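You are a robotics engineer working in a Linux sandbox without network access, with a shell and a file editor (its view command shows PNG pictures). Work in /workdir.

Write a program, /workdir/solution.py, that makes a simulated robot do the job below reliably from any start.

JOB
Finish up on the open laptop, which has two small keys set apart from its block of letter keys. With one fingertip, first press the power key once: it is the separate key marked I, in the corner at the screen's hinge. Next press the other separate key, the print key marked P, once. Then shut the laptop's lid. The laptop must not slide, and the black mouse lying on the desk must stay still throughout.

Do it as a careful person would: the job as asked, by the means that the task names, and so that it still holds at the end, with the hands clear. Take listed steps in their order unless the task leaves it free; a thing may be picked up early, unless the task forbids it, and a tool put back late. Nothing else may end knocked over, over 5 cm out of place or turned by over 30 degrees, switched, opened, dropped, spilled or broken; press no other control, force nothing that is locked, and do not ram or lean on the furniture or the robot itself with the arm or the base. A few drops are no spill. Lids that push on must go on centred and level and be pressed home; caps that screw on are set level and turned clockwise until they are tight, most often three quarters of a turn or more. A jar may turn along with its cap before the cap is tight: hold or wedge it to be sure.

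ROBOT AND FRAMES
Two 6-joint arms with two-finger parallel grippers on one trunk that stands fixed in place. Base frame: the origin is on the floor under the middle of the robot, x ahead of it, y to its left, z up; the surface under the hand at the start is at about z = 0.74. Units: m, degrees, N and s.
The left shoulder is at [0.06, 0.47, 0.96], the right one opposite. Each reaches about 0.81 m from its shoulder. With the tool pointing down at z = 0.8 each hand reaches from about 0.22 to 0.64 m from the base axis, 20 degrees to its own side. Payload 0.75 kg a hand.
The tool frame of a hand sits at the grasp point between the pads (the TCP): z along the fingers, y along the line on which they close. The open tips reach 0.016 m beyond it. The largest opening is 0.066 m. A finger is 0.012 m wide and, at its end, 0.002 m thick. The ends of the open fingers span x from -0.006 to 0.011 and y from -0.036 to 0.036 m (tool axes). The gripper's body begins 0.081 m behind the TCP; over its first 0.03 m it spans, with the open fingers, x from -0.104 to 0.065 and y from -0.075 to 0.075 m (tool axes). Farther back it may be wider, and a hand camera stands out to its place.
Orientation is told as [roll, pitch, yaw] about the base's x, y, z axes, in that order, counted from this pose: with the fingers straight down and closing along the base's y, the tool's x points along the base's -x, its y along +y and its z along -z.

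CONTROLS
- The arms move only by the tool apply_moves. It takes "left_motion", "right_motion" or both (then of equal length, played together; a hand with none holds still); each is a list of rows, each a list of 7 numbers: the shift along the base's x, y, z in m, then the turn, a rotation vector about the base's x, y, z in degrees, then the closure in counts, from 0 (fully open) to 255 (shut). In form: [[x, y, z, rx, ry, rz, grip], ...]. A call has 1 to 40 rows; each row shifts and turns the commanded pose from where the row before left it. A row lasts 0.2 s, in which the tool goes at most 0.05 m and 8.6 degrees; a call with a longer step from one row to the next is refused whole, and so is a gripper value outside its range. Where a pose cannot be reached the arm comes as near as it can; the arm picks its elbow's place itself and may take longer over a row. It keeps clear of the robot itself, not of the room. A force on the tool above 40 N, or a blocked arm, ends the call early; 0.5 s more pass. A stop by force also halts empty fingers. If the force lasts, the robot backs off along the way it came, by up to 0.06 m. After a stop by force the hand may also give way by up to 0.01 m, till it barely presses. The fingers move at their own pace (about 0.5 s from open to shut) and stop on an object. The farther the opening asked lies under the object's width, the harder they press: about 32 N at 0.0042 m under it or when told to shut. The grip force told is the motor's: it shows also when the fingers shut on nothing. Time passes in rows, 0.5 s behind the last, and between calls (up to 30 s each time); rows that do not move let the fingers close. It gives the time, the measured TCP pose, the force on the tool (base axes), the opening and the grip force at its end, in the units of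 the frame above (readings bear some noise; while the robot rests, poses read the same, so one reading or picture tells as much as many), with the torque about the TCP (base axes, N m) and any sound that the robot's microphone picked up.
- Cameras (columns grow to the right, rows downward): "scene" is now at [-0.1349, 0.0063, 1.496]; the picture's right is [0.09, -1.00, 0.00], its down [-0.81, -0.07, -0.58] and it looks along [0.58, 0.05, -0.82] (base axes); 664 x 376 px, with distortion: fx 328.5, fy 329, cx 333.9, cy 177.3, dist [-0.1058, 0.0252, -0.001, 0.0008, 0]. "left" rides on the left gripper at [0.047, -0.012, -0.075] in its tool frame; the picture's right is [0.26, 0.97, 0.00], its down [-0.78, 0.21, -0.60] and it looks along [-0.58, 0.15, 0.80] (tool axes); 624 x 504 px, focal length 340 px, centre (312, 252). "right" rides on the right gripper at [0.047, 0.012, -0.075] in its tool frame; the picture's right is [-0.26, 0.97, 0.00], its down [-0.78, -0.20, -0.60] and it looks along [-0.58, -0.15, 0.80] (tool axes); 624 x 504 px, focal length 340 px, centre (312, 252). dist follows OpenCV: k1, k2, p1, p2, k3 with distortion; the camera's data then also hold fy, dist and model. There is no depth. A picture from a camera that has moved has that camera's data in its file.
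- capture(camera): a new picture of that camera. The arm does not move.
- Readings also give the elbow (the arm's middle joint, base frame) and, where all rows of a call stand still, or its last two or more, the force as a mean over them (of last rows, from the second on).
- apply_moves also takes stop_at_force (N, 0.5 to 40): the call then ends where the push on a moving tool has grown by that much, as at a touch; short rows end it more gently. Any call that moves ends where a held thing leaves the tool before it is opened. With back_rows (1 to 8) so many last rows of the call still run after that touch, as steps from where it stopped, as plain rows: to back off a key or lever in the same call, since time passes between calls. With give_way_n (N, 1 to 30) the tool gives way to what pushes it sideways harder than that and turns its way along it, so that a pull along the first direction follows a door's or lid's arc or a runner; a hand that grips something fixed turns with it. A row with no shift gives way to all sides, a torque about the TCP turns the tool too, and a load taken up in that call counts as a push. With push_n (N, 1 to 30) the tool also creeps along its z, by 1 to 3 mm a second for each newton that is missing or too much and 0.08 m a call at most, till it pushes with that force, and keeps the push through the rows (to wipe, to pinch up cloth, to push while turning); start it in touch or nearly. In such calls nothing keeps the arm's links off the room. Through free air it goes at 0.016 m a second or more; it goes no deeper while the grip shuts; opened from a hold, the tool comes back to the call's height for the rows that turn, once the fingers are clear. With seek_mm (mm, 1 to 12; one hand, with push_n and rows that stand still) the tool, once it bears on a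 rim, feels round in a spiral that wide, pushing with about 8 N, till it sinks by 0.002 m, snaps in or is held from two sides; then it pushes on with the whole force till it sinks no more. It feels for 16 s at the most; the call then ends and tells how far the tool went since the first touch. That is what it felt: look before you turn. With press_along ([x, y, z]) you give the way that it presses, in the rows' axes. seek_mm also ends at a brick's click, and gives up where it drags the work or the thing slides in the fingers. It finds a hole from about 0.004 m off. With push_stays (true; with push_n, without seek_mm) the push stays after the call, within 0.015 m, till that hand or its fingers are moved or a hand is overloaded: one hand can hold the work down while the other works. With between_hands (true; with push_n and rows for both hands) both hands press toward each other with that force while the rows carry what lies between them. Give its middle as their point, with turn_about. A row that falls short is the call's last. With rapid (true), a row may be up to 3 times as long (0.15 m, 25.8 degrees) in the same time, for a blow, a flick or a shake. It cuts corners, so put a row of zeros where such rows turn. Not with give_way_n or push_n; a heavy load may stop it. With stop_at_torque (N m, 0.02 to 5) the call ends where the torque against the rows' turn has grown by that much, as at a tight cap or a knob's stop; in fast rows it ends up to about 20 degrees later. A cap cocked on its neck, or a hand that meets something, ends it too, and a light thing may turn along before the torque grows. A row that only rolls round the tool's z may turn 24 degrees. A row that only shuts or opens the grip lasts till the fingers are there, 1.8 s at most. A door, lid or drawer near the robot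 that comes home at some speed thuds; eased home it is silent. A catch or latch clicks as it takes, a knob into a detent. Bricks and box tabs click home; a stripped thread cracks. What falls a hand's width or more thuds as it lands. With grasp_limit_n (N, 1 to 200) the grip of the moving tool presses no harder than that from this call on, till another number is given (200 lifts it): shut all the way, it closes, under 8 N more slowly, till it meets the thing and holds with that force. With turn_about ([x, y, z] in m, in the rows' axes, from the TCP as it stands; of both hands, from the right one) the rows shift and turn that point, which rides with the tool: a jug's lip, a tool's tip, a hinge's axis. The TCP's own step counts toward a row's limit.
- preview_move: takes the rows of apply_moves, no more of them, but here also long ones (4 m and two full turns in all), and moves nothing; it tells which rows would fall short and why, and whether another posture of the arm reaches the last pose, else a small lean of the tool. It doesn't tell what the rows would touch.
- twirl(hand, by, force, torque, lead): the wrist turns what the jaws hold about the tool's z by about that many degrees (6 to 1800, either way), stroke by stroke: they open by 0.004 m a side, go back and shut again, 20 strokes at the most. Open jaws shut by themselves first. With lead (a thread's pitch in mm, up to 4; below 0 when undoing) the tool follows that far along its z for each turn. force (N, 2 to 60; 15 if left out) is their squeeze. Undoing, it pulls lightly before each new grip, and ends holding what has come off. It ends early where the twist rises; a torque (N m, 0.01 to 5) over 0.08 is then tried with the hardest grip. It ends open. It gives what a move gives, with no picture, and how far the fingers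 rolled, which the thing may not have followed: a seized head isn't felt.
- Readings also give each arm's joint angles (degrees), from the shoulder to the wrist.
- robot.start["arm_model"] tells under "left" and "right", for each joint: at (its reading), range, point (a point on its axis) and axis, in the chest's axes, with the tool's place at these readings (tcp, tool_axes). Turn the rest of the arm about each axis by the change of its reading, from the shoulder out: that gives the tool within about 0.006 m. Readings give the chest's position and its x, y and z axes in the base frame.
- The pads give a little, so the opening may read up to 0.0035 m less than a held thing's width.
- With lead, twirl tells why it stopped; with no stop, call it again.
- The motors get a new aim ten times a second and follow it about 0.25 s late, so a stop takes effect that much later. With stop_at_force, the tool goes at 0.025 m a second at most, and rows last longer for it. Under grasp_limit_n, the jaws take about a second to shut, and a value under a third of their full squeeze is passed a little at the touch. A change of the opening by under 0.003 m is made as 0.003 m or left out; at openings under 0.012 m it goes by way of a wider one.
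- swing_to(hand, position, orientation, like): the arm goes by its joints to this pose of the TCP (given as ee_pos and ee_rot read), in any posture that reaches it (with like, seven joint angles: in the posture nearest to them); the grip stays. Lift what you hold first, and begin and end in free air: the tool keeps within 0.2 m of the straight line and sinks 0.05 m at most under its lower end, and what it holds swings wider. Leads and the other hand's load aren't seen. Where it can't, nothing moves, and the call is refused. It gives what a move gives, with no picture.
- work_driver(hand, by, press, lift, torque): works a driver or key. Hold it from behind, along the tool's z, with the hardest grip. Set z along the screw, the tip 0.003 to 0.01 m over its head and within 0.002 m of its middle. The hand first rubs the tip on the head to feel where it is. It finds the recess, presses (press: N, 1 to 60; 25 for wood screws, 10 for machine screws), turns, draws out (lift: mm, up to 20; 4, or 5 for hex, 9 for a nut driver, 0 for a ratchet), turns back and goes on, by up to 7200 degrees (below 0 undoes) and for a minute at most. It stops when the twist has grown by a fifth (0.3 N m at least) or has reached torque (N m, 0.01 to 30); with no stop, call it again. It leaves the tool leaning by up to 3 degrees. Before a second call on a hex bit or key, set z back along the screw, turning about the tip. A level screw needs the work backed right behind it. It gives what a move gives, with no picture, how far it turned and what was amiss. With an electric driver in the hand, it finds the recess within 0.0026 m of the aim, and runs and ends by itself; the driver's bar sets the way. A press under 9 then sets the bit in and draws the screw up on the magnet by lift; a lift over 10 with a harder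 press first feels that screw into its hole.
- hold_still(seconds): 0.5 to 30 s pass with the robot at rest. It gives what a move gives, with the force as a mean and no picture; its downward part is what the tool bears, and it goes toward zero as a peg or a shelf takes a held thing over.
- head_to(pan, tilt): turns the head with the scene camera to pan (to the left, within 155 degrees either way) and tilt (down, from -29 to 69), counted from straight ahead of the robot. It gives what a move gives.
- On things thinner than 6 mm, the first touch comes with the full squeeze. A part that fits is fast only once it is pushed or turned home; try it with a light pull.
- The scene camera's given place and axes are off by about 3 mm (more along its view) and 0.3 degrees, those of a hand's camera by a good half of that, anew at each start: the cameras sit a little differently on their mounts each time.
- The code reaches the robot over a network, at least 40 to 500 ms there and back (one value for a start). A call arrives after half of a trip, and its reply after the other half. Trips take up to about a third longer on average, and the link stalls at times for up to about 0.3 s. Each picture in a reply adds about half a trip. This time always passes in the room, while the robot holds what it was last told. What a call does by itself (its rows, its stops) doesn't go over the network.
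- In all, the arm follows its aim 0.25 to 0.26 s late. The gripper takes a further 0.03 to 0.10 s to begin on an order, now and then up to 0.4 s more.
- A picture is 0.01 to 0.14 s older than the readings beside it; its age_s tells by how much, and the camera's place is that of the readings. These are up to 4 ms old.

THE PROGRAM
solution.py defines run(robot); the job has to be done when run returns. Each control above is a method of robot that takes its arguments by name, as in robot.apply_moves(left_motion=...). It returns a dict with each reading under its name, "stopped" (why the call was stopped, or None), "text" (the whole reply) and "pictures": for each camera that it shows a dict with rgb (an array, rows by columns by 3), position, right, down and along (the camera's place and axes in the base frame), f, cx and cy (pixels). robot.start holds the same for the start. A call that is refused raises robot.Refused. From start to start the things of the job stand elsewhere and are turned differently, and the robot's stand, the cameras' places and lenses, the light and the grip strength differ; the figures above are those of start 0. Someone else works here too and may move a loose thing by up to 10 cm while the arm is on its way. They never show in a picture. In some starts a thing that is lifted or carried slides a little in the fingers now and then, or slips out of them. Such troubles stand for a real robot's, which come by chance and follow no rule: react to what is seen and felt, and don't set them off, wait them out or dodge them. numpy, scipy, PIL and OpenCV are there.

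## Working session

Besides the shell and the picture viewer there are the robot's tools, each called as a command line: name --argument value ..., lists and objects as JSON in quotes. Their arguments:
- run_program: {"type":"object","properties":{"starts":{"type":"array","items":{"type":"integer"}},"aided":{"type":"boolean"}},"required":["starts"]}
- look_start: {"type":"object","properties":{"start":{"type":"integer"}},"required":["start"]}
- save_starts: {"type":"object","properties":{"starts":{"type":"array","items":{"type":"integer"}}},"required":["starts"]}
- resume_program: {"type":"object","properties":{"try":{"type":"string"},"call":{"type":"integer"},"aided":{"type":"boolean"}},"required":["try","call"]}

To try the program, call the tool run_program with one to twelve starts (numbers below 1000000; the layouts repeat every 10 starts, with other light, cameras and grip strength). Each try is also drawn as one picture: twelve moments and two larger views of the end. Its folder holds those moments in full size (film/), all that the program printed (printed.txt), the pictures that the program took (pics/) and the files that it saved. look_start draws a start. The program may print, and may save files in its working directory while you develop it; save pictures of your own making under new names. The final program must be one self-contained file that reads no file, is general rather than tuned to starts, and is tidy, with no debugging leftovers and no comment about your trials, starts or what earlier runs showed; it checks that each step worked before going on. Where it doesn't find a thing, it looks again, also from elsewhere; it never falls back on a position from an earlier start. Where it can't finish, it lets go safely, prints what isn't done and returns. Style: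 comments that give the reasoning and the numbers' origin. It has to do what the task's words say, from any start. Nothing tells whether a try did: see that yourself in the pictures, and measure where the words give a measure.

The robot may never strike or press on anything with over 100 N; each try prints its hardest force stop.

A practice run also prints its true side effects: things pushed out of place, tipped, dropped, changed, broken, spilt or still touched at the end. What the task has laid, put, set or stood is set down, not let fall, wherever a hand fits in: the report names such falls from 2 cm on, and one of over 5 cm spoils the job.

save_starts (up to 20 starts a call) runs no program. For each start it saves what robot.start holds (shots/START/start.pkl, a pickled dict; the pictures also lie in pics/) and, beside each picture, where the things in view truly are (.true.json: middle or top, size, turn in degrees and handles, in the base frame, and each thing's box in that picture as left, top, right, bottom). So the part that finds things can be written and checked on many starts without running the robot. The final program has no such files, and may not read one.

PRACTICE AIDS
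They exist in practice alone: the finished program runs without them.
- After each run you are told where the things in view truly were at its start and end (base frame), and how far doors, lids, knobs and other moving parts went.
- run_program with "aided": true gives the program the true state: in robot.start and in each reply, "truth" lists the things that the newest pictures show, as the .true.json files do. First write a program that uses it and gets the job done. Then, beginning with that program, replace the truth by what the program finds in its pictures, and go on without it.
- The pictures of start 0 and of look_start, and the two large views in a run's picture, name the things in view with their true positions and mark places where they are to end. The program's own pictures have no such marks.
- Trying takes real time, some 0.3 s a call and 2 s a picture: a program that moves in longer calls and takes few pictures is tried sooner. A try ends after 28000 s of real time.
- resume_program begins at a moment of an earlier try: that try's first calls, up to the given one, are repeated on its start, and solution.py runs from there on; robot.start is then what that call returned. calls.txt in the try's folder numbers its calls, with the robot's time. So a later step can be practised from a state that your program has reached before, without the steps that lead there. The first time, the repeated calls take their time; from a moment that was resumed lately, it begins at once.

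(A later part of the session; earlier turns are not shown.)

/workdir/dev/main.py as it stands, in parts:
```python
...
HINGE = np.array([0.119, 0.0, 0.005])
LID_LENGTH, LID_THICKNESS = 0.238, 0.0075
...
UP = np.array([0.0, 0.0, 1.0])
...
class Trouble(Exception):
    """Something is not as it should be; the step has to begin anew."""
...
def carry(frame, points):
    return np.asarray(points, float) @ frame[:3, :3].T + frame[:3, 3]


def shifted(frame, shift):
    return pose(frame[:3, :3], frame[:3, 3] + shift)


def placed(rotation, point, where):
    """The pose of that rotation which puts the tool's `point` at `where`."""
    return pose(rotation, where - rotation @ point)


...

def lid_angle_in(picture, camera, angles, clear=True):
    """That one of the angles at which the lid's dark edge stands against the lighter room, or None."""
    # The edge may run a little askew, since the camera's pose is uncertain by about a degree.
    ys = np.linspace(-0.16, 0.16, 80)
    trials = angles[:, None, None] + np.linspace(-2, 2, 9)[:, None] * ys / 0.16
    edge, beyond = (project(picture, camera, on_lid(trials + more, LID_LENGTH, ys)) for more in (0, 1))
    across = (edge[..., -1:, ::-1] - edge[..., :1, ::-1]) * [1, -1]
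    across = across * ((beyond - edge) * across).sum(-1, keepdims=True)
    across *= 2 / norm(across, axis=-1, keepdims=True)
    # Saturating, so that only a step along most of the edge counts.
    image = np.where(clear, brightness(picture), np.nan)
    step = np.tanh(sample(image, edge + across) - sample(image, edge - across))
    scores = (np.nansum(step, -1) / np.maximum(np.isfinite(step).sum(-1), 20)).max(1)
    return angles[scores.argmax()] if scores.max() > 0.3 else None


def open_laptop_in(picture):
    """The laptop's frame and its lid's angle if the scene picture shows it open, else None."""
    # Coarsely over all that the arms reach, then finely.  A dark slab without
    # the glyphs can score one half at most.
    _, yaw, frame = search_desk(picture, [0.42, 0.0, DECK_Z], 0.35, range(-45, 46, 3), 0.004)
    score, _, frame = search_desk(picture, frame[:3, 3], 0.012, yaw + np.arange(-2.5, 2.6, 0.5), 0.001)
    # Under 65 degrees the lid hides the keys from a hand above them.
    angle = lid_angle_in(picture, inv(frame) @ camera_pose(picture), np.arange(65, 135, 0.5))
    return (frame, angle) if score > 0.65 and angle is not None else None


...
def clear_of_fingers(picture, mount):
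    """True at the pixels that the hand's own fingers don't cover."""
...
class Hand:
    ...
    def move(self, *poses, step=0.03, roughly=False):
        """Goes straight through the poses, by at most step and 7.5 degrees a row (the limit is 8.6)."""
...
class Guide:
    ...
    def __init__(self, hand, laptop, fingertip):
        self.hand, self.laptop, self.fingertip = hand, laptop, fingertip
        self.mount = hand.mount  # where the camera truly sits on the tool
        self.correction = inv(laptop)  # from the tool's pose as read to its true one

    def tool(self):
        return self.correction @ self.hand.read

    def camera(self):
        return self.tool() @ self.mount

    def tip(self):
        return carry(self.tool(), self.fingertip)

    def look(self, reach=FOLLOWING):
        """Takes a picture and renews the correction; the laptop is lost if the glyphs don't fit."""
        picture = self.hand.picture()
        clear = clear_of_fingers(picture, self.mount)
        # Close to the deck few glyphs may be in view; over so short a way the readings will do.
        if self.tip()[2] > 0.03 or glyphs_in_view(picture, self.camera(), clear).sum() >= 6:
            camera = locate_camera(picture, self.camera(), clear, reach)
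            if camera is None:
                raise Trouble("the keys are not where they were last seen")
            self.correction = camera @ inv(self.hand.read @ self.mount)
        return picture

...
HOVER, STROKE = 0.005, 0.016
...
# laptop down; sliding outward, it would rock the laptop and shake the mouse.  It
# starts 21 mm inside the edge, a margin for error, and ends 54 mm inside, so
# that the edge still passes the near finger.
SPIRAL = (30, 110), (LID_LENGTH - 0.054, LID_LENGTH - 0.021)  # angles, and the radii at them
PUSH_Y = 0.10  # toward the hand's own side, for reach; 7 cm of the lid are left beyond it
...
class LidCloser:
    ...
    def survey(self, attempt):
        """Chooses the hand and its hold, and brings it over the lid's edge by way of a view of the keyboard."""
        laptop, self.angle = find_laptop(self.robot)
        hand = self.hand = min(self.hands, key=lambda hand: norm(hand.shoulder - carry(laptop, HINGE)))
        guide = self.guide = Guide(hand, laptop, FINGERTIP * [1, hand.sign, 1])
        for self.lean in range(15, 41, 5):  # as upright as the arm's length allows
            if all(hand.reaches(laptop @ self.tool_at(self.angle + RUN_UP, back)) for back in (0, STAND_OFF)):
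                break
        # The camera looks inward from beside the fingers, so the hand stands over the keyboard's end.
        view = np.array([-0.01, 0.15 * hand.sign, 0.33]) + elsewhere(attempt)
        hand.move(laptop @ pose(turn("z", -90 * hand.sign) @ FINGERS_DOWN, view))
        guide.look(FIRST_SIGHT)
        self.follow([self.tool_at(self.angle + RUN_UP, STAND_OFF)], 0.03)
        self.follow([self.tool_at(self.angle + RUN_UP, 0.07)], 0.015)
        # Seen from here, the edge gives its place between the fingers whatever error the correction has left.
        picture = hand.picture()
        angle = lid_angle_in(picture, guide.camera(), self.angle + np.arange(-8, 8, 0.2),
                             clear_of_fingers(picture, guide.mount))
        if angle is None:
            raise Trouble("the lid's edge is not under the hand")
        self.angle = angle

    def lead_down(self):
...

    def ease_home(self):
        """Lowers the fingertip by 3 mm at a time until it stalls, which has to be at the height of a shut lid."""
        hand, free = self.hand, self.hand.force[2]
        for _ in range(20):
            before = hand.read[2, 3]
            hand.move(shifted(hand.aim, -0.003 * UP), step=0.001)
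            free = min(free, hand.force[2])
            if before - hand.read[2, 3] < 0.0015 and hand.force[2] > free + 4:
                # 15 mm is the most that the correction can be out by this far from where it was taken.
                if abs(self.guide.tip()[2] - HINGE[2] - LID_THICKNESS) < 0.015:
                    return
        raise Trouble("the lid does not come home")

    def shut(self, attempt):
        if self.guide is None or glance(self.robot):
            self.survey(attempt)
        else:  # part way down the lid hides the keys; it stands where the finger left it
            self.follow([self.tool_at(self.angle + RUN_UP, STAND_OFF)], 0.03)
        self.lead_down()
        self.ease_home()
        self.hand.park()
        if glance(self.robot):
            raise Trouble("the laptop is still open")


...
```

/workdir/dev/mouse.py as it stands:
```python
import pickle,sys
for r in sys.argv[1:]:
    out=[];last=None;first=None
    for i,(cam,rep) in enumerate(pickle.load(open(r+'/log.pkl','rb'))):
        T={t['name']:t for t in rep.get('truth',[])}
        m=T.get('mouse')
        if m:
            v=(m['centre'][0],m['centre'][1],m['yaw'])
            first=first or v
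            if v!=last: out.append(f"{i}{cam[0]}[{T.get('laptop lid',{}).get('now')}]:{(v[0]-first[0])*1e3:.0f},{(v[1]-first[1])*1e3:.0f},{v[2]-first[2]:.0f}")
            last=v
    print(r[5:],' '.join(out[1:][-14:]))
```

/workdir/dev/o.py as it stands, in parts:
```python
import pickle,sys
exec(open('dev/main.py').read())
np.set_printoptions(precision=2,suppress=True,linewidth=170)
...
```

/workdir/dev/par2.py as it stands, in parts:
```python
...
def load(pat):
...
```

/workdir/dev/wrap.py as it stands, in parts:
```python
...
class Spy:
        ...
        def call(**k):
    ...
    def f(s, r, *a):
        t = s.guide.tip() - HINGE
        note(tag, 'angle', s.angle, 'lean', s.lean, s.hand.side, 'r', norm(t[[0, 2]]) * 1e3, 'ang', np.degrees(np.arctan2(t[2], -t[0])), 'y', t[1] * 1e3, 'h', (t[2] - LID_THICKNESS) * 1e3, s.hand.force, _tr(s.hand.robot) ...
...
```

```bash
cd /workdir; python - <<'E'
p='dev/main.py'; s=open(p).read()
def rep(a,b):
    global s
    assert s.count(a)==1,(s.count(a),a)
    s=s.replace(a,b)
rep('''    # The edge may run a little askew, since the camera's pose is uncertain by about a degree.
''','''    # The edge may run askew, since the camera's pose is uncertain by some degrees.
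''')
rep("np.linspace(-2, 2, 9)[:, None]","np.linspace(-4, 4, 17)[:, None]")
rep("    across *= 2 / norm(across, axis=-1, keepdims=True)\n","    across *= 2 / np.maximum(norm(across, axis=-1, keepdims=True), 1e-9)\n")
rep('''        self.correction = inv(laptop)  # from the tool's pose as read to its true one

    def tool(self):
        return self.correction @ self.hand.read
''','''        # What the readings are off by.  The turn is mostly the wrist's and rides
        # with the tool, so it is kept apart from the fingertip's shift.
        self.tilt, self.shift = np.eye(3), np.zeros(3)

    def tool(self):
        read = inv(self.laptop) @ self.hand.read
        return placed(read[:3, :3] @ self.tilt, self.fingertip, carry(read, self.fingertip) + self.shift)
''')
rep('''        """Takes a picture and renews the correction; the laptop is lost if the glyphs don't fit."""''',
'''        """Takes a picture and renews the corrections; the laptop is lost if the glyphs don't fit."""''')
rep('''            self.correction = camera @ inv(self.hand.read @ self.mount)
''','''            tool = camera @ inv(self.mount)
            self.tilt = self.tilt @ self.tool()[:3, :3].T @ tool[:3, :3]
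            self.shift = self.shift + carry(tool, self.fingertip) - self.tip()
''')
rep('''# starts 21 mm inside the edge, a margin for error, and ends 54 mm inside, so
# that the edge still passes the near finger.
SPIRAL = (30, 110), (LID_LENGTH - 0.054, LID_LENGTH - 0.021)''','''# starts 16 mm inside the edge, a margin for error, and ends 50 mm inside, so
# that the edge passes the near finger with the same margin.
SPIRAL = (30, 110), (LID_LENGTH - 0.050, LID_LENGTH - 0.016)''')
rep('''        # Seen from here, the edge gives its place between the fingers whatever error the correction has left.
        picture = hand.picture()
        angle = lid_angle_in(picture, guide.camera(), self.angle + np.arange(-8, 8, 0.2),
                             clear_of_fingers(picture, guide.mount))
        if angle is None:
            raise Trouble("the lid's edge is not under the hand")
        self.angle = angle
''','''        # The edge has to show between the fingers, which are 8 degrees to either side of it.
        picture = hand.picture()
        if lid_angle_in(picture, guide.camera(), self.angle + np.arange(-8, 8, 0.25),
                        clear_of_fingers(picture, guide.mount)) is None:
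            raise Trouble("the lid's edge is not under the hand")
''')
a=s.index('    def ease_home(self):'); b=s.index('    def shut(self, attempt):')
s=s[:a]+'''    def gap(self):
        """The fingertip's height over the back of a shut lid."""
        return self.guide.tip()[2] - HINGE[2] - LID_THICKNESS

    def ease_home(self):
        """Lowers the fingertip, at last by 2 mm (5 N) at a time, until it stalls at the height of a shut lid."""
        hand, free = self.hand, self.hand.force[2]
        for _ in range(20):
            before = self.gap()
            hand.move(shifted(hand.aim, -max(0.002, before / 3) * UP), step=0.002)
            free = min(free, hand.force[2])
            # The height may be out by some millimetres, so the force has to rise as well.
            if before - self.gap() < 0.001 and hand.force[2] > free + 3 and self.gap() < 0.008:
                return
        raise Trouble("the lid does not come home")

'''+s[b:]
open(p,'w').write(s)
E
cat > dev/t6.py <<'E'
import sys,pickle,json,glob,time; sys.path.insert(0,'dev')
from main import *
out=[]
for s in range(40):
    st=pickle.load(open(f'shots/{s}/start.pkl','rb')); t=time.time()
    r=open_laptop_in(st['pictures']['scene']); out.append(r and r[1])
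print(out,time.time()-t)
for r in sorted(glob.glob('runs/041*')):
    L=pickle.load(open(r+'/log.pkl','rb')); print([ (lambda f:f and float(f[1]))(open_laptop_in(rep['pictures']['scene'])) for c,rep in L if c=='scene'],end=' ')
E
python dev/t6.py | sed 's/np.float64//g'; cat dev/main.py dev/wrap.py > solution.py
```

```text
[(88.5), (109.5), (100.0), (101.0), (100.5), (99.0), (89.0), (99.5), (99.0), (103.0), (98.0), (101.0), (105.5), (100.5), (99.0), (97.5), (101.0), (98.0), (99.0), (83.5), (99.5), (102.0), (98.0), (99.5), (98.0), (99.0), (100.5), (99.5), (99.0), (99.5), (88.5), (99.0), (97.5), (99.0), (99.5), (100.5), (101.0), (101.0), (97.5), (97.5)] 0.6458868980407715
[100.0, 101.0, None] [99.0, 99.5, None, None] [99.0, 99.5, 99.5, 99.5, 99.5, 99.5, 99.5, 99.5, None] [100.0, 101.0, None] [99.5, 100.5, None, None] [99.5, 100.0, None] [99.0, 100.0, None] [99.0, 101.0, None] [99.5, 100.5, None] [99.0, 100.5, None] 
```

```bash
cd /workdir; python - <<'E'
p='dev/main.py'; s=open(p).read()
def rep(a,b):
    global s
    assert s.count(a)==1,(s.count(a),a)
    s=s.replace(a,b)
rep('def lid_angle_in(picture, camera, angles, clear=True):','def lid_angle_in(picture, camera, angles, skew, clear=True):')
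rep('''    # The edge may run askew, since the camera's pose is uncertain by some degrees.
''','''    # The edge may run askew, by `skew` degrees at its ends, since the camera's pose is uncertain.
''')
rep("np.linspace(-4, 4, 17)[:, None]","np.arange(-skew, skew + 0.1, 0.5)[:, None]")
rep("np.arange(65, 135, 0.5))","np.arange(65, 135, 0.5), skew=2)")
rep('''self.angle + np.arange(-8, 8, 0.25),
                        clear_of_fingers(picture, guide.mount)) is None:''','''self.angle + np.arange(-8, 8, 0.25), skew=4,
                        clear=clear_of_fingers(picture, guide.mount)) is None:''')
open(p,'w').write(s)
E
cat > dev/t6.py <<'E'
import sys,pickle,json,glob,time; sys.path.insert(0,'dev')
from main import *
E=[]
for r in sorted(glob.glob('runs/032*')+glob.glob('runs/038*')+glob.glob('runs/039*')+glob.glob('runs/04*')):
    L=pickle.load(open(r+'/log.pkl','rb'))
    for i,(c,rep) in enumerate(L):
        if c!='scene' or (i and L[i-1][0]=='left' and i<6): continue
        lid=[t for t in rep['truth'] if t['name']=='laptop lid'][0]['now']; f=open_laptop_in(rep['pictures']['scene'])
        if lid>60: E.append(f[1]-lid if f else np.nan)
        else: assert f is None
print(len(E),np.mean(E),np.std(E),np.min(E),np.max(E))
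E
python dev/t6.py; cat dev/main.py dev/wrap.py > solution.py; awk 'length>120' dev/main.py
```

```text
71 -0.8042253521126765 0.5539707165999208 -1.7000000000000028 0.5999999999999943
```

run_program --starts '[50,51,52,53,54,58,59,62]' --aided true

```text
start 50: the program ran to its end; ended at 91 s after 66 calls; force stops 0; side effects: none; picture: runs/043_start50/film.png
truly, at the start (base frame, m): laptop power key middle [0.472, -0.07, 0.759], slid to -0.0 (shut 0.0, open 0.003); laptop print key middle [0.41, -0.07, 0.759], slid to -0.0 (shut 0.0, open 0.003); laptop lid middle [0.524, 0.08, 0.88], turned to 100.2 degrees (shut 0.0, open 105.0); mouse middle [0.397, -0.207, 0.76], turned 130.0 degrees; laptop middle [0.38, 0.08, 0.751], turned -90.0 degrees; desk mat middle [0.38, 0.0, 0.741], turned -90.0 degrees; laptop cord middle [0.513, 0.225, 0.745]
truly, at the end (base frame, m): laptop lid middle [0.38, 0.08, 0.767], turned to -0.0 degrees (shut 0.0, open 105.0); mouse middle [0.397, -0.207, 0.76], turned 130.0 degrees; newspaper middle [0.56, 0.52, 0.896], its own corners [[0.436, 0.712, 0.896], [0.429, 0.332, 0.896], [0.684, 0.328, 0.897], [0.691, 0.708, 0.897]], 100% lying open; brush water cup middle [0.515, -0.365, 0.781], turned 0.0 degrees; scanner lid middle [0.574, 0.524, 0.89], turned to -0.0 degrees (shut 0.0, open 70.0)
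truly, parts that move: laptop power key slides from 0 (shut) to 3 (open) mm: -0 at the start, -0 to 3 on the way, -0 at the end; laptop print key slides from 0 (shut) to 3 (open) mm: -0 at the start, -0 to 3 on the way, -0 at the end; laptop lid turns from 0 (shut) to 105 (open) degrees: 100.2 at the start, -0 to 100.5 on the way, -0 at the end; scanner lid turns from 0 (shut) to 70 (open) degrees: -0 at the start, -0 to -0 on the way, -0 at the end; printer output tray slides from 0 (shut) to 85 (open) mm: 75 at the start, 75 to 75 on the way, 75 at the end
Both keys were pressed and the lid is shut.

start 51: the program ran to its end; ended at 108 s after 65 calls; force stops 0; side effects: none; picture: runs/043_start51/film.png
truly, at the start (base frame, m): laptop power key middle [0.472, -0.07, 0.759], slid to -0.0 (shut 0.0, open 0.003); laptop print key middle [0.41, -0.07, 0.759], slid to -0.0 (shut 0.0, open 0.003); laptop lid middle [0.524, 0.08, 0.88], turned to 100.2 degrees (shut 0.0, open 105.0); mouse middle [0.467, -0.17, 0.76], turned 19.0 degrees; laptop middle [0.38, 0.08, 0.751], turned -90.0 degrees; desk mat middle [0.38, 0.0, 0.741], turned -90.0 degrees
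truly, at the end (base frame, m): laptop lid middle [0.379, 0.08, 0.767], turned to -0.0 degrees (shut 0.0, open 105.0); mouse middle [0.467, -0.171, 0.76], turned 19.0 degrees; brush water cup middle [0.515, -0.365, 0.781], turned 0.0 degrees; newspaper middle [0.56, 0.52, 0.896], its own corners [[0.436, 0.712, 0.896], [0.429, 0.332, 0.896], [0.684, 0.328, 0.897], [0.691, 0.708, 0.897]], 100% lying open; laptop middle [0.379, 0.08, 0.751], turned -90.0 degrees
truly, parts that move: laptop power key slides from 0 (shut) to 3 (open) mm: -0 at the start, -0 to 3 on the way, -0 at the end; laptop print key slides from 0 (shut) to 3 (open) mm: -0 at the start, -0 to 3 on the way, -0 at the end; laptop lid turns from 0 (shut) to 105 (open) degrees: 100.2 at the start, -0 to 101 on the way, -0 at the end; scanner lid turns from 0 (shut) to 70 (open) degrees: -0 at the start, -0 to -0 on the way, -0 at the end; printer output tray slides from 0 (shut) to 85 (open) mm: 75 at the start, 75 to 75 on the way, 75 at the end
Both keys were pressed and the lid is shut.

start 52: the program ran to its end; ended at 116 s after 65 calls; force stops 0; side effects: none; picture: runs/043_start52/film.png
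truly, at the start (base frame, m): laptop power key middle [0.472, -0.12, 0.759], slid to -0.0 (shut 0.0, open 0.003); laptop print key middle [0.41, -0.12, 0.759], slid to -0.0 (shut 0.0, open 0.003); laptop lid middle [0.524, 0.03, 0.88], turned to 100.2 degrees (shut 0.0, open 105.0); mouse middle [0.464, -0.258, 0.76], turned -166.0 degrees; laptop middle [0.38, 0.03, 0.751], turned -90.0 degrees; desk mat middle [0.38, -0.05, 0.741], turned -90.0 degrees; laptop cord middle [0.513, 0.175, 0.745]
truly, at the end (base frame, m): laptop lid middle [0.379, 0.03, 0.767], turned to -0.0 degrees (shut 0.0, open 105.0); mouse middle [0.465, -0.258, 0.76], turned -165.0 degrees; newspaper middle [0.56, 0.47, 0.896], its own corners [[0.436, 0.662, 0.896], [0.429, 0.282, 0.896], [0.684, 0.278, 0.897], [0.691, 0.658, 0.897]], 100% lying open; scanner lid middle [0.574, 0.474, 0.89], turned to -0.0 degrees (shut 0.0, open 70.0); sheet of paper middle [0.57, 0.505, 0.897], its own corners [[0.484, 0.665, 0.897], [0.448, 0.37, 0.897], [0.656, 0.345, 0.896], [0.692, 0.64, 0.896]], 100% lying open; printer output tray middle [0.42, 0.505, 0.761], slid to 0.075 (shut 0.0, open 0.085)
truly, parts that move: laptop power key slides from 0 (shut) to 3 (open) mm: -0 at the start, -0 to 3 on the way, -0 at the end; laptop print key slides from 0 (shut) to 3 (open) mm: -0 at the start, -0 to 3 on the way, -0 at the end; laptop lid turns from 0 (shut) to 105 (open) degrees: 100.2 at the start, -0 to 100.6 on the way, -0 at the end; scanner lid turns from 0 (shut) to 70 (open) degrees: -0 at the start, -0 to -0 on the way, -0 at the end; printer output tray slides from 0 (shut) to 85 (open) mm: 75 at the start, 75 to 75 on the way, 75 at the end
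Both keys were pressed and the lid is shut.

start 53: the program ran to its end; ended at 96 s after 67 calls; force stops 0; side effects: none; picture: runs/043_start53/film.png
truly, at the start (base frame, m): laptop power key middle [0.472, -0.07, 0.759], slid to -0.0 (shut 0.0, open 0.003); laptop print key middle [0.41, -0.07, 0.759], slid to -0.0 (shut 0.0, open 0.003); laptop lid middle [0.524, 0.08, 0.88], turned to 100.1 degrees (shut 0.0, open 105.0); mouse middle [0.319, -0.184, 0.76], turned 131.0 degrees; desk mat middle [0.38, 0.0, 0.741], turned -90.0 degrees; laptop middle [0.38, 0.08, 0.751], turned -90.0 degrees
truly, at the end (base frame, m): laptop lid middle [0.379, 0.08, 0.767], turned to -0.0 degrees (shut 0.0, open 105.0); mouse middle [0.319, -0.185, 0.76], turned 131.0 degrees; newspaper middle [0.56, 0.52, 0.896], its own corners [[0.436, 0.712, 0.896], [0.429, 0.332, 0.896], [0.684, 0.328, 0.897], [0.691, 0.708, 0.897]], 100% lying open; brush water cup middle [0.515, -0.365, 0.781], turned 0.0 degrees; gift box lid middle [0.31, -0.59, 0.764], turned -82.0 degrees
truly, parts that move: laptop power key slides from 0 (shut) to 3 (open) mm: -0 at the start, -0 to 3 on the way, -0 at the end; laptop print key slides from 0 (shut) to 3 (open) mm: -0 at the start, -0 to 3 on the way, -0 at the end; laptop lid turns from 0 (shut) to 105 (open) degrees: 100.1 at the start, -0 to 101.8 on the way, -0 at the end; scanner lid turns from 0 (shut) to 70 (open) degrees: -0 at the start, -0 to -0 on the way, -0 at the end; printer output tray slides from 0 (shut) to 85 (open) mm: 75 at the start, 75 to 75 on the way, 75 at the end
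Both keys were pressed and the lid is shut.

start 54: the program ran to its end; ended at 105 s after 77 calls; force stops 0; side effects: none; picture: runs/043_start54/film.png
truly, at the start (base frame, m): laptop power key middle [0.522, -0.07, 0.759], slid to -0.0 (shut 0.0, open 0.003); laptop print key middle [0.46, -0.07, 0.759], slid to -0.0 (shut 0.0, open 0.003); laptop lid middle [0.574, 0.08, 0.88], turned to 100.2 degrees (shut 0.0, open 105.0); mouse middle [0.501, -0.194, 0.76], turned 63.0 degrees; laptop middle [0.43, 0.08, 0.751], turned -90.0 degrees; desk mat middle [0.43, 0.0, 0.741], turned -90.0 degrees
truly, at the end (base frame, m): laptop lid middle [0.429, 0.079, 0.767], turned to -0.0 degrees (shut 0.0, open 105.0); mouse middle [0.499, -0.198, 0.76], turned 63.0 degrees
truly, parts that move: laptop power key slides from 0 (shut) to 3 (open) mm: -0 at the start, -0 to 3 on the way, -0 at the end; laptop print key slides from 0 (shut) to 3 (open) mm: -0 at the start, -0 to 3 on the way, -0 at the end; laptop lid turns from 0 (shut) to 105 (open) degrees: 100.2 at the start, -0 to 101.2 on the way, -0 at the end; scanner lid turns from 0 (shut) to 70 (open) degrees: -0 at the start, -0 to -0 on the way, -0 at the end; printer output tray slides from 0 (shut) to 85 (open) mm: 75 at the start, 75 to 75 on the way, 75 at the end
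The power key clicked 2 times in its one stroke.
The power key clicked, but the screen is dark.
Both keys were pressed and the lid is shut.

start 58: the program ran to its end; ended at 88 s after 65 calls; force stops 0; side effects: none; picture: runs/043_start58/film.png
truly, at the start (base frame, m): laptop power key middle [0.472, -0.02, 0.759], slid to -0.0 (shut 0.0, open 0.003); laptop print key middle [0.41, -0.02, 0.759], slid to -0.0 (shut 0.0, open 0.003); laptop lid middle [0.524, 0.13, 0.88], turned to 100.2 degrees (shut 0.0, open 105.0); mouse middle [0.335, -0.16, 0.76], turned -152.0 degrees; desk mat middle [0.38, 0.05, 0.741], turned -90.0 degrees; laptop middle [0.38, 0.13, 0.751], turned -90.0 degrees
truly, at the end (base frame, m): laptop lid middle [0.379, 0.129, 0.767], turned to -0.0 degrees (shut 0.0, open 105.0); mouse middle [0.333, -0.161, 0.76], turned -153.0 degrees; gift box lid middle [0.31, -0.54, 0.764], turned -82.0 degrees; laptop middle [0.379, 0.129, 0.751], turned -90.0 degrees; brush water cup middle [0.515, -0.315, 0.781], turned 0.0 degrees; gift box middle [0.31, -0.54, 0.754], turned -82.0 degrees
truly, parts that move: laptop power key slides from 0 (shut) to 3 (open) mm: -0 at the start, -0 to 3 on the way, -0 at the end; laptop print key slides from 0 (shut) to 3 (open) mm: -0 at the start, -0 to 3 on the way, -0 at the end; laptop lid turns from 0 (shut) to 105 (open) degrees: 100.2 at the start, -0 to 100.4 on the way, -0 at the end; scanner lid turns from 0 (shut) to 70 (open) degrees: -0 at the start, -0 to -0 on the way, -0 at the end; printer output tray slides from 0 (shut) to 85 (open) mm: 75 at the start, 75 to 75 on the way, 75 at the end
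The print key clicked 2 times in its one stroke.
Both keys were pressed and the lid is shut.

start 59: the program ran to its end; ended at 96 s after 65 calls; force stops 0; side effects: none; picture: runs/043_start59/film.png
truly, at the start (base frame, m): laptop power key middle [0.472, -0.07, 0.759], slid to -0.0 (shut 0.0, open 0.003); laptop print key middle [0.41, -0.07, 0.759], slid to -0.0 (shut 0.0, open 0.003); laptop lid middle [0.524, 0.08, 0.88], turned to 100.2 degrees (shut 0.0, open 105.0); mouse middle [0.482, -0.222, 0.76], turned -8.0 degrees; laptop middle [0.38, 0.08, 0.751], turned -90.0 degrees; desk mat middle [0.38, 0.0, 0.741], turned -90.0 degrees
truly, at the end (base frame, m): laptop lid middle [0.379, 0.08, 0.767], turned to -0.0 degrees (shut 0.0, open 105.0); mouse middle [0.481, -0.224, 0.76], turned -9.0 degrees; newspaper middle [0.56, 0.52, 0.896], its own corners [[0.436, 0.712, 0.896], [0.429, 0.332, 0.896], [0.684, 0.328, 0.897], [0.691, 0.708, 0.897]], 100% lying open; brush water cup middle [0.515, -0.365, 0.781], turned 0.0 degrees; laptop middle [0.379, 0.08, 0.751], turned -90.0 degrees
truly, parts that move: laptop power key slides from 0 (shut) to 3 (open) mm: -0 at the start, -0 to 3 on the way, -0 at the end; laptop print key slides from 0 (shut) to 3 (open) mm: -0 at the start, -0 to 3 on the way, -0 at the end; laptop lid turns from 0 (shut) to 105 (open) degrees: 100.2 at the start, -0 to 100.7 on the way, -0 at the end; scanner lid turns from 0 (shut) to 70 (open) degrees: -0 at the start, -0 to -0 on the way, -0 at the end; printer output tray slides from 0 (shut) to 85 (open) mm: 75 at the start, 75 to 75 on the way, 75 at the end
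Both keys were pressed and the lid is shut.

start 62: the program ran to its end; ended at 90 s after 66 calls; force stops 0; side effects: none; picture: runs/043_start62/film.png
truly, at the start (base frame, m): laptop power key middle [0.472, -0.12, 0.759], slid to -0.0 (shut 0.0, open 0.003); laptop print key middle [0.41, -0.12, 0.759], slid to -0.0 (shut 0.0, open 0.003); laptop lid middle [0.524, 0.03, 0.88], turned to 100.2 degrees (shut 0.0, open 105.0); mouse middle [0.464, -0.258, 0.76], turned -166.0 degrees; desk mat middle [0.38, -0.05, 0.741], turned -90.0 degrees; laptop middle [0.38, 0.03, 0.751], turned -90.0 degrees; pattern sheet middle [0.46, -0.065, 0.74], its own corners [[0.562, -0.143, 0.74], [0.568, 0.005, 0.74], [0.358, 0.013, 0.74], [0.352, -0.135, 0.74]], 100% lying open
truly, at the end (base frame, m): laptop lid middle [0.379, 0.03, 0.767], turned to -0.0 degrees (shut 0.0, open 105.0); mouse middle [0.465, -0.258, 0.76], turned -166.0 degrees; newspaper middle [0.56, 0.47, 0.896], its own corners [[0.436, 0.662, 0.896], [0.429, 0.282, 0.896], [0.684, 0.278, 0.897], [0.691, 0.658, 0.897]], 100% lying open; scanner lid middle [0.574, 0.474, 0.89], turned to -0.0 degrees (shut 0.0, open 70.0); sheet of paper middle [0.57, 0.505, 0.897], its own corners [[0.484, 0.665, 0.897], [0.448, 0.37, 0.897], [0.656, 0.345, 0.896], [0.692, 0.64, 0.896]], 100% lying open; printer output tray middle [0.42, 0.505, 0.761], slid to 0.075 (shut 0.0, open 0.085)
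truly, parts that move: laptop power key slides from 0 (shut) to 3 (open) mm: -0 at the start, -0 to 3 on the way, -0 at the end; laptop print key slides from 0 (shut) to 3 (open) mm: -0 at the start, -0 to 3 on the way, -0 at the end; laptop lid turns from 0 (shut) to 105 (open) degrees: 100.2 at the start, -0 to 100.9 on the way, -0 at the end; scanner lid turns from 0 (shut) to 70 (open) degrees: -0 at the start, -0 to -0 on the way, -0 at the end; printer output tray slides from 0 (shut) to 85 (open) mm: 75 at the start, 75 to 75 on the way, 75 at the end
Both keys were pressed and the lid is shut.
```

```bash
cd /workdir; cat > dev/brief.sh <<'E'
for d in runs/$1*; do echo "== $d $(grep -E "HOVER|heard" $d/notes.txt | sed 's/rot.*//; s/call.*//; s/HOVER//; s/ *heard://' | tr '\n' ' ')"; grep -E "FOLLOW|EASE|EXC|STOP" $d/notes.txt | tail -n +3 | sed 's/angle.*left//; s/angle.*right//' | cut -c1-100; done; python dev/mouse.py runs/$1*
E
bash dev/brief.sh 043
```

```text
== runs/043_start50  [3.  2.4 2.9]   click   [2.7 3.  6.3]   click  
FOLLOW  r 221.65 ang 112.41 y 100.05 h 197.41 [2.7, -0.9, 6.3] lid 100.5
FOLLOW  r 186.76 ang 11.13 y 99.36 h 28.54 [2.8, -1.3, 6.1] lid 8.5
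EASE_HOME  r 184.61 ang 2.50 y 99.61 h 0.54 [0.4, 2.1, 13.7] lid -0.0
== runs/043_start51  [2.9 3.5 4.8]   click   [2.3 1.3 5.9]   click  
FOLLOW  r 221.34 ang 112.15 y 102.04 h 197.51 [2.0, 0.0, 5.9] lid 101.0
FOLLOW  r 186.93 ang 10.51 y 99.82 h 26.60 [3.6, -0.5, 6.4] lid 7.9
EASE_HOME  r 185.67 ang 2.53 y 99.66 h 0.71 [0.4, 0.4, 12.5] lid -0.0
== runs/043_start52  [3.7 2.5 3.5]   click   [1.8 2.7 5.7]   click  
FOLLOW  r 218.42 ang 111.32 y 101.18 h 195.98 [-1.0, 1.7, 3.8] lid 100.6
FOLLOW  r 187.10 ang 10.76 y 98.63 h 27.42 [2.8, -1.7, 6.8] lid 7.4
EASE_HOME  r 184.66 ang 3.08 y 97.70 h 2.42 [0.1, 1.2, 13.5] lid -0.0
== runs/043_start53  [3.8 3.7 6.6]   click   [2.8 3.4 6.1]   click  
FOLLOW  r 222.01 ang 113.12 y 101.37 h 196.68 [3.9, -1.0, 5.8] lid 101.8
FOLLOW  r 188.62 ang 9.65 y 98.02 h 24.13 [2.7, -1.7, 7.4] lid 8.6
EASE_HOME  r 186.07 ang 1.09 y 97.71 h -3.96 [2.1, -1.5, 12.5] lid -0.0
== runs/043_start54  [2.7 0.6 3.4]   click, click   [2.8 1.  5.6]   click  
FOLLOW  r 215.22 ang 112.59 y 100.34 h 191.20 [-15.8, 9.1, -1.3] lid 101.2
FOLLOW  r 187.43 ang 13.59 y 98.42 h 36.54 [1.7, -1.1, 6.5] lid 10.9
EASE_HOME  r 183.65 ang 2.56 y 98.49 h 0.70 [-1.2, 1.4, 9.6] lid -0.0
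== runs/043_start58  [4.1 2.7 5.7]   click   [3.1 3.3 4.2]   click, click  
FOLLOW  r 222.61 ang 111.81 y 98.28 h 199.17 [2.6, -1.5, 6.4] lid 100.4
FOLLOW  r 188.31 ang 9.30 y 99.31 h 22.93 [2.4, -1.5, 6.8] lid 7.0
EASE_HOME  r 186.67 ang 2.13 y 99.37 h -0.57 [0.9, 0.6, 10.6] lid -0.0
== runs/043_start59  [3.6 2.4 5.4]   click   [2.1 4.2 5.8]   click  
FOLLOW  r 220.65 ang 111.39 y 100.21 h 197.95 [1.5, -0.3, 6.6] lid 100.7
FOLLOW  r 186.15 ang 10.11 y 97.94 h 25.18 [3.7, -2.7, 9.1] lid 7.5
EASE_HOME  r 184.96 ang 2.63 y 98.27 h 0.97 [-1.3, 3.0, 14.9] lid -0.0
== runs/043_start62  [2.8 2.1 4.4]   click   [3.1 1.6 7. ]   click  
FOLLOW  r 216.32 ang 113.94 y 101.44 h 190.20 [-10.6, 7.1, 0.6] lid 100.9
FOLLOW  r 187.34 ang 12.09 y 97.47 h 31.73 [1.8, -0.7, 7.1] lid 9.1
EASE_HOME  r 183.80 ang 2.70 y 97.10 h 1.16 [0.7, 1.8, 15.0] lid -0.0
043_start50 13r[100.2]:0,-1,0 23s[-0.0]:0,0,0
043_start51 13r[100.9]:0,-1,0
043_start52 20s[100.6]:1,0,1
043_start53 20s[101.8]:1,0,0 23s[-0.0]:0,-1,0
043_start54 18r[100.4]:0,-1,0 28s[-0.0]:-2,-4,0
043_start58 13r[100.3]:-1,-1,0 20s[100.4]:-2,-1,-1
043_start59 13r[100.6]:1,0,0 20s[100.7]:0,-1,0 23s[-0.0]:-1,-2,-1
043_start62 13r[100.7]:1,0,0
```

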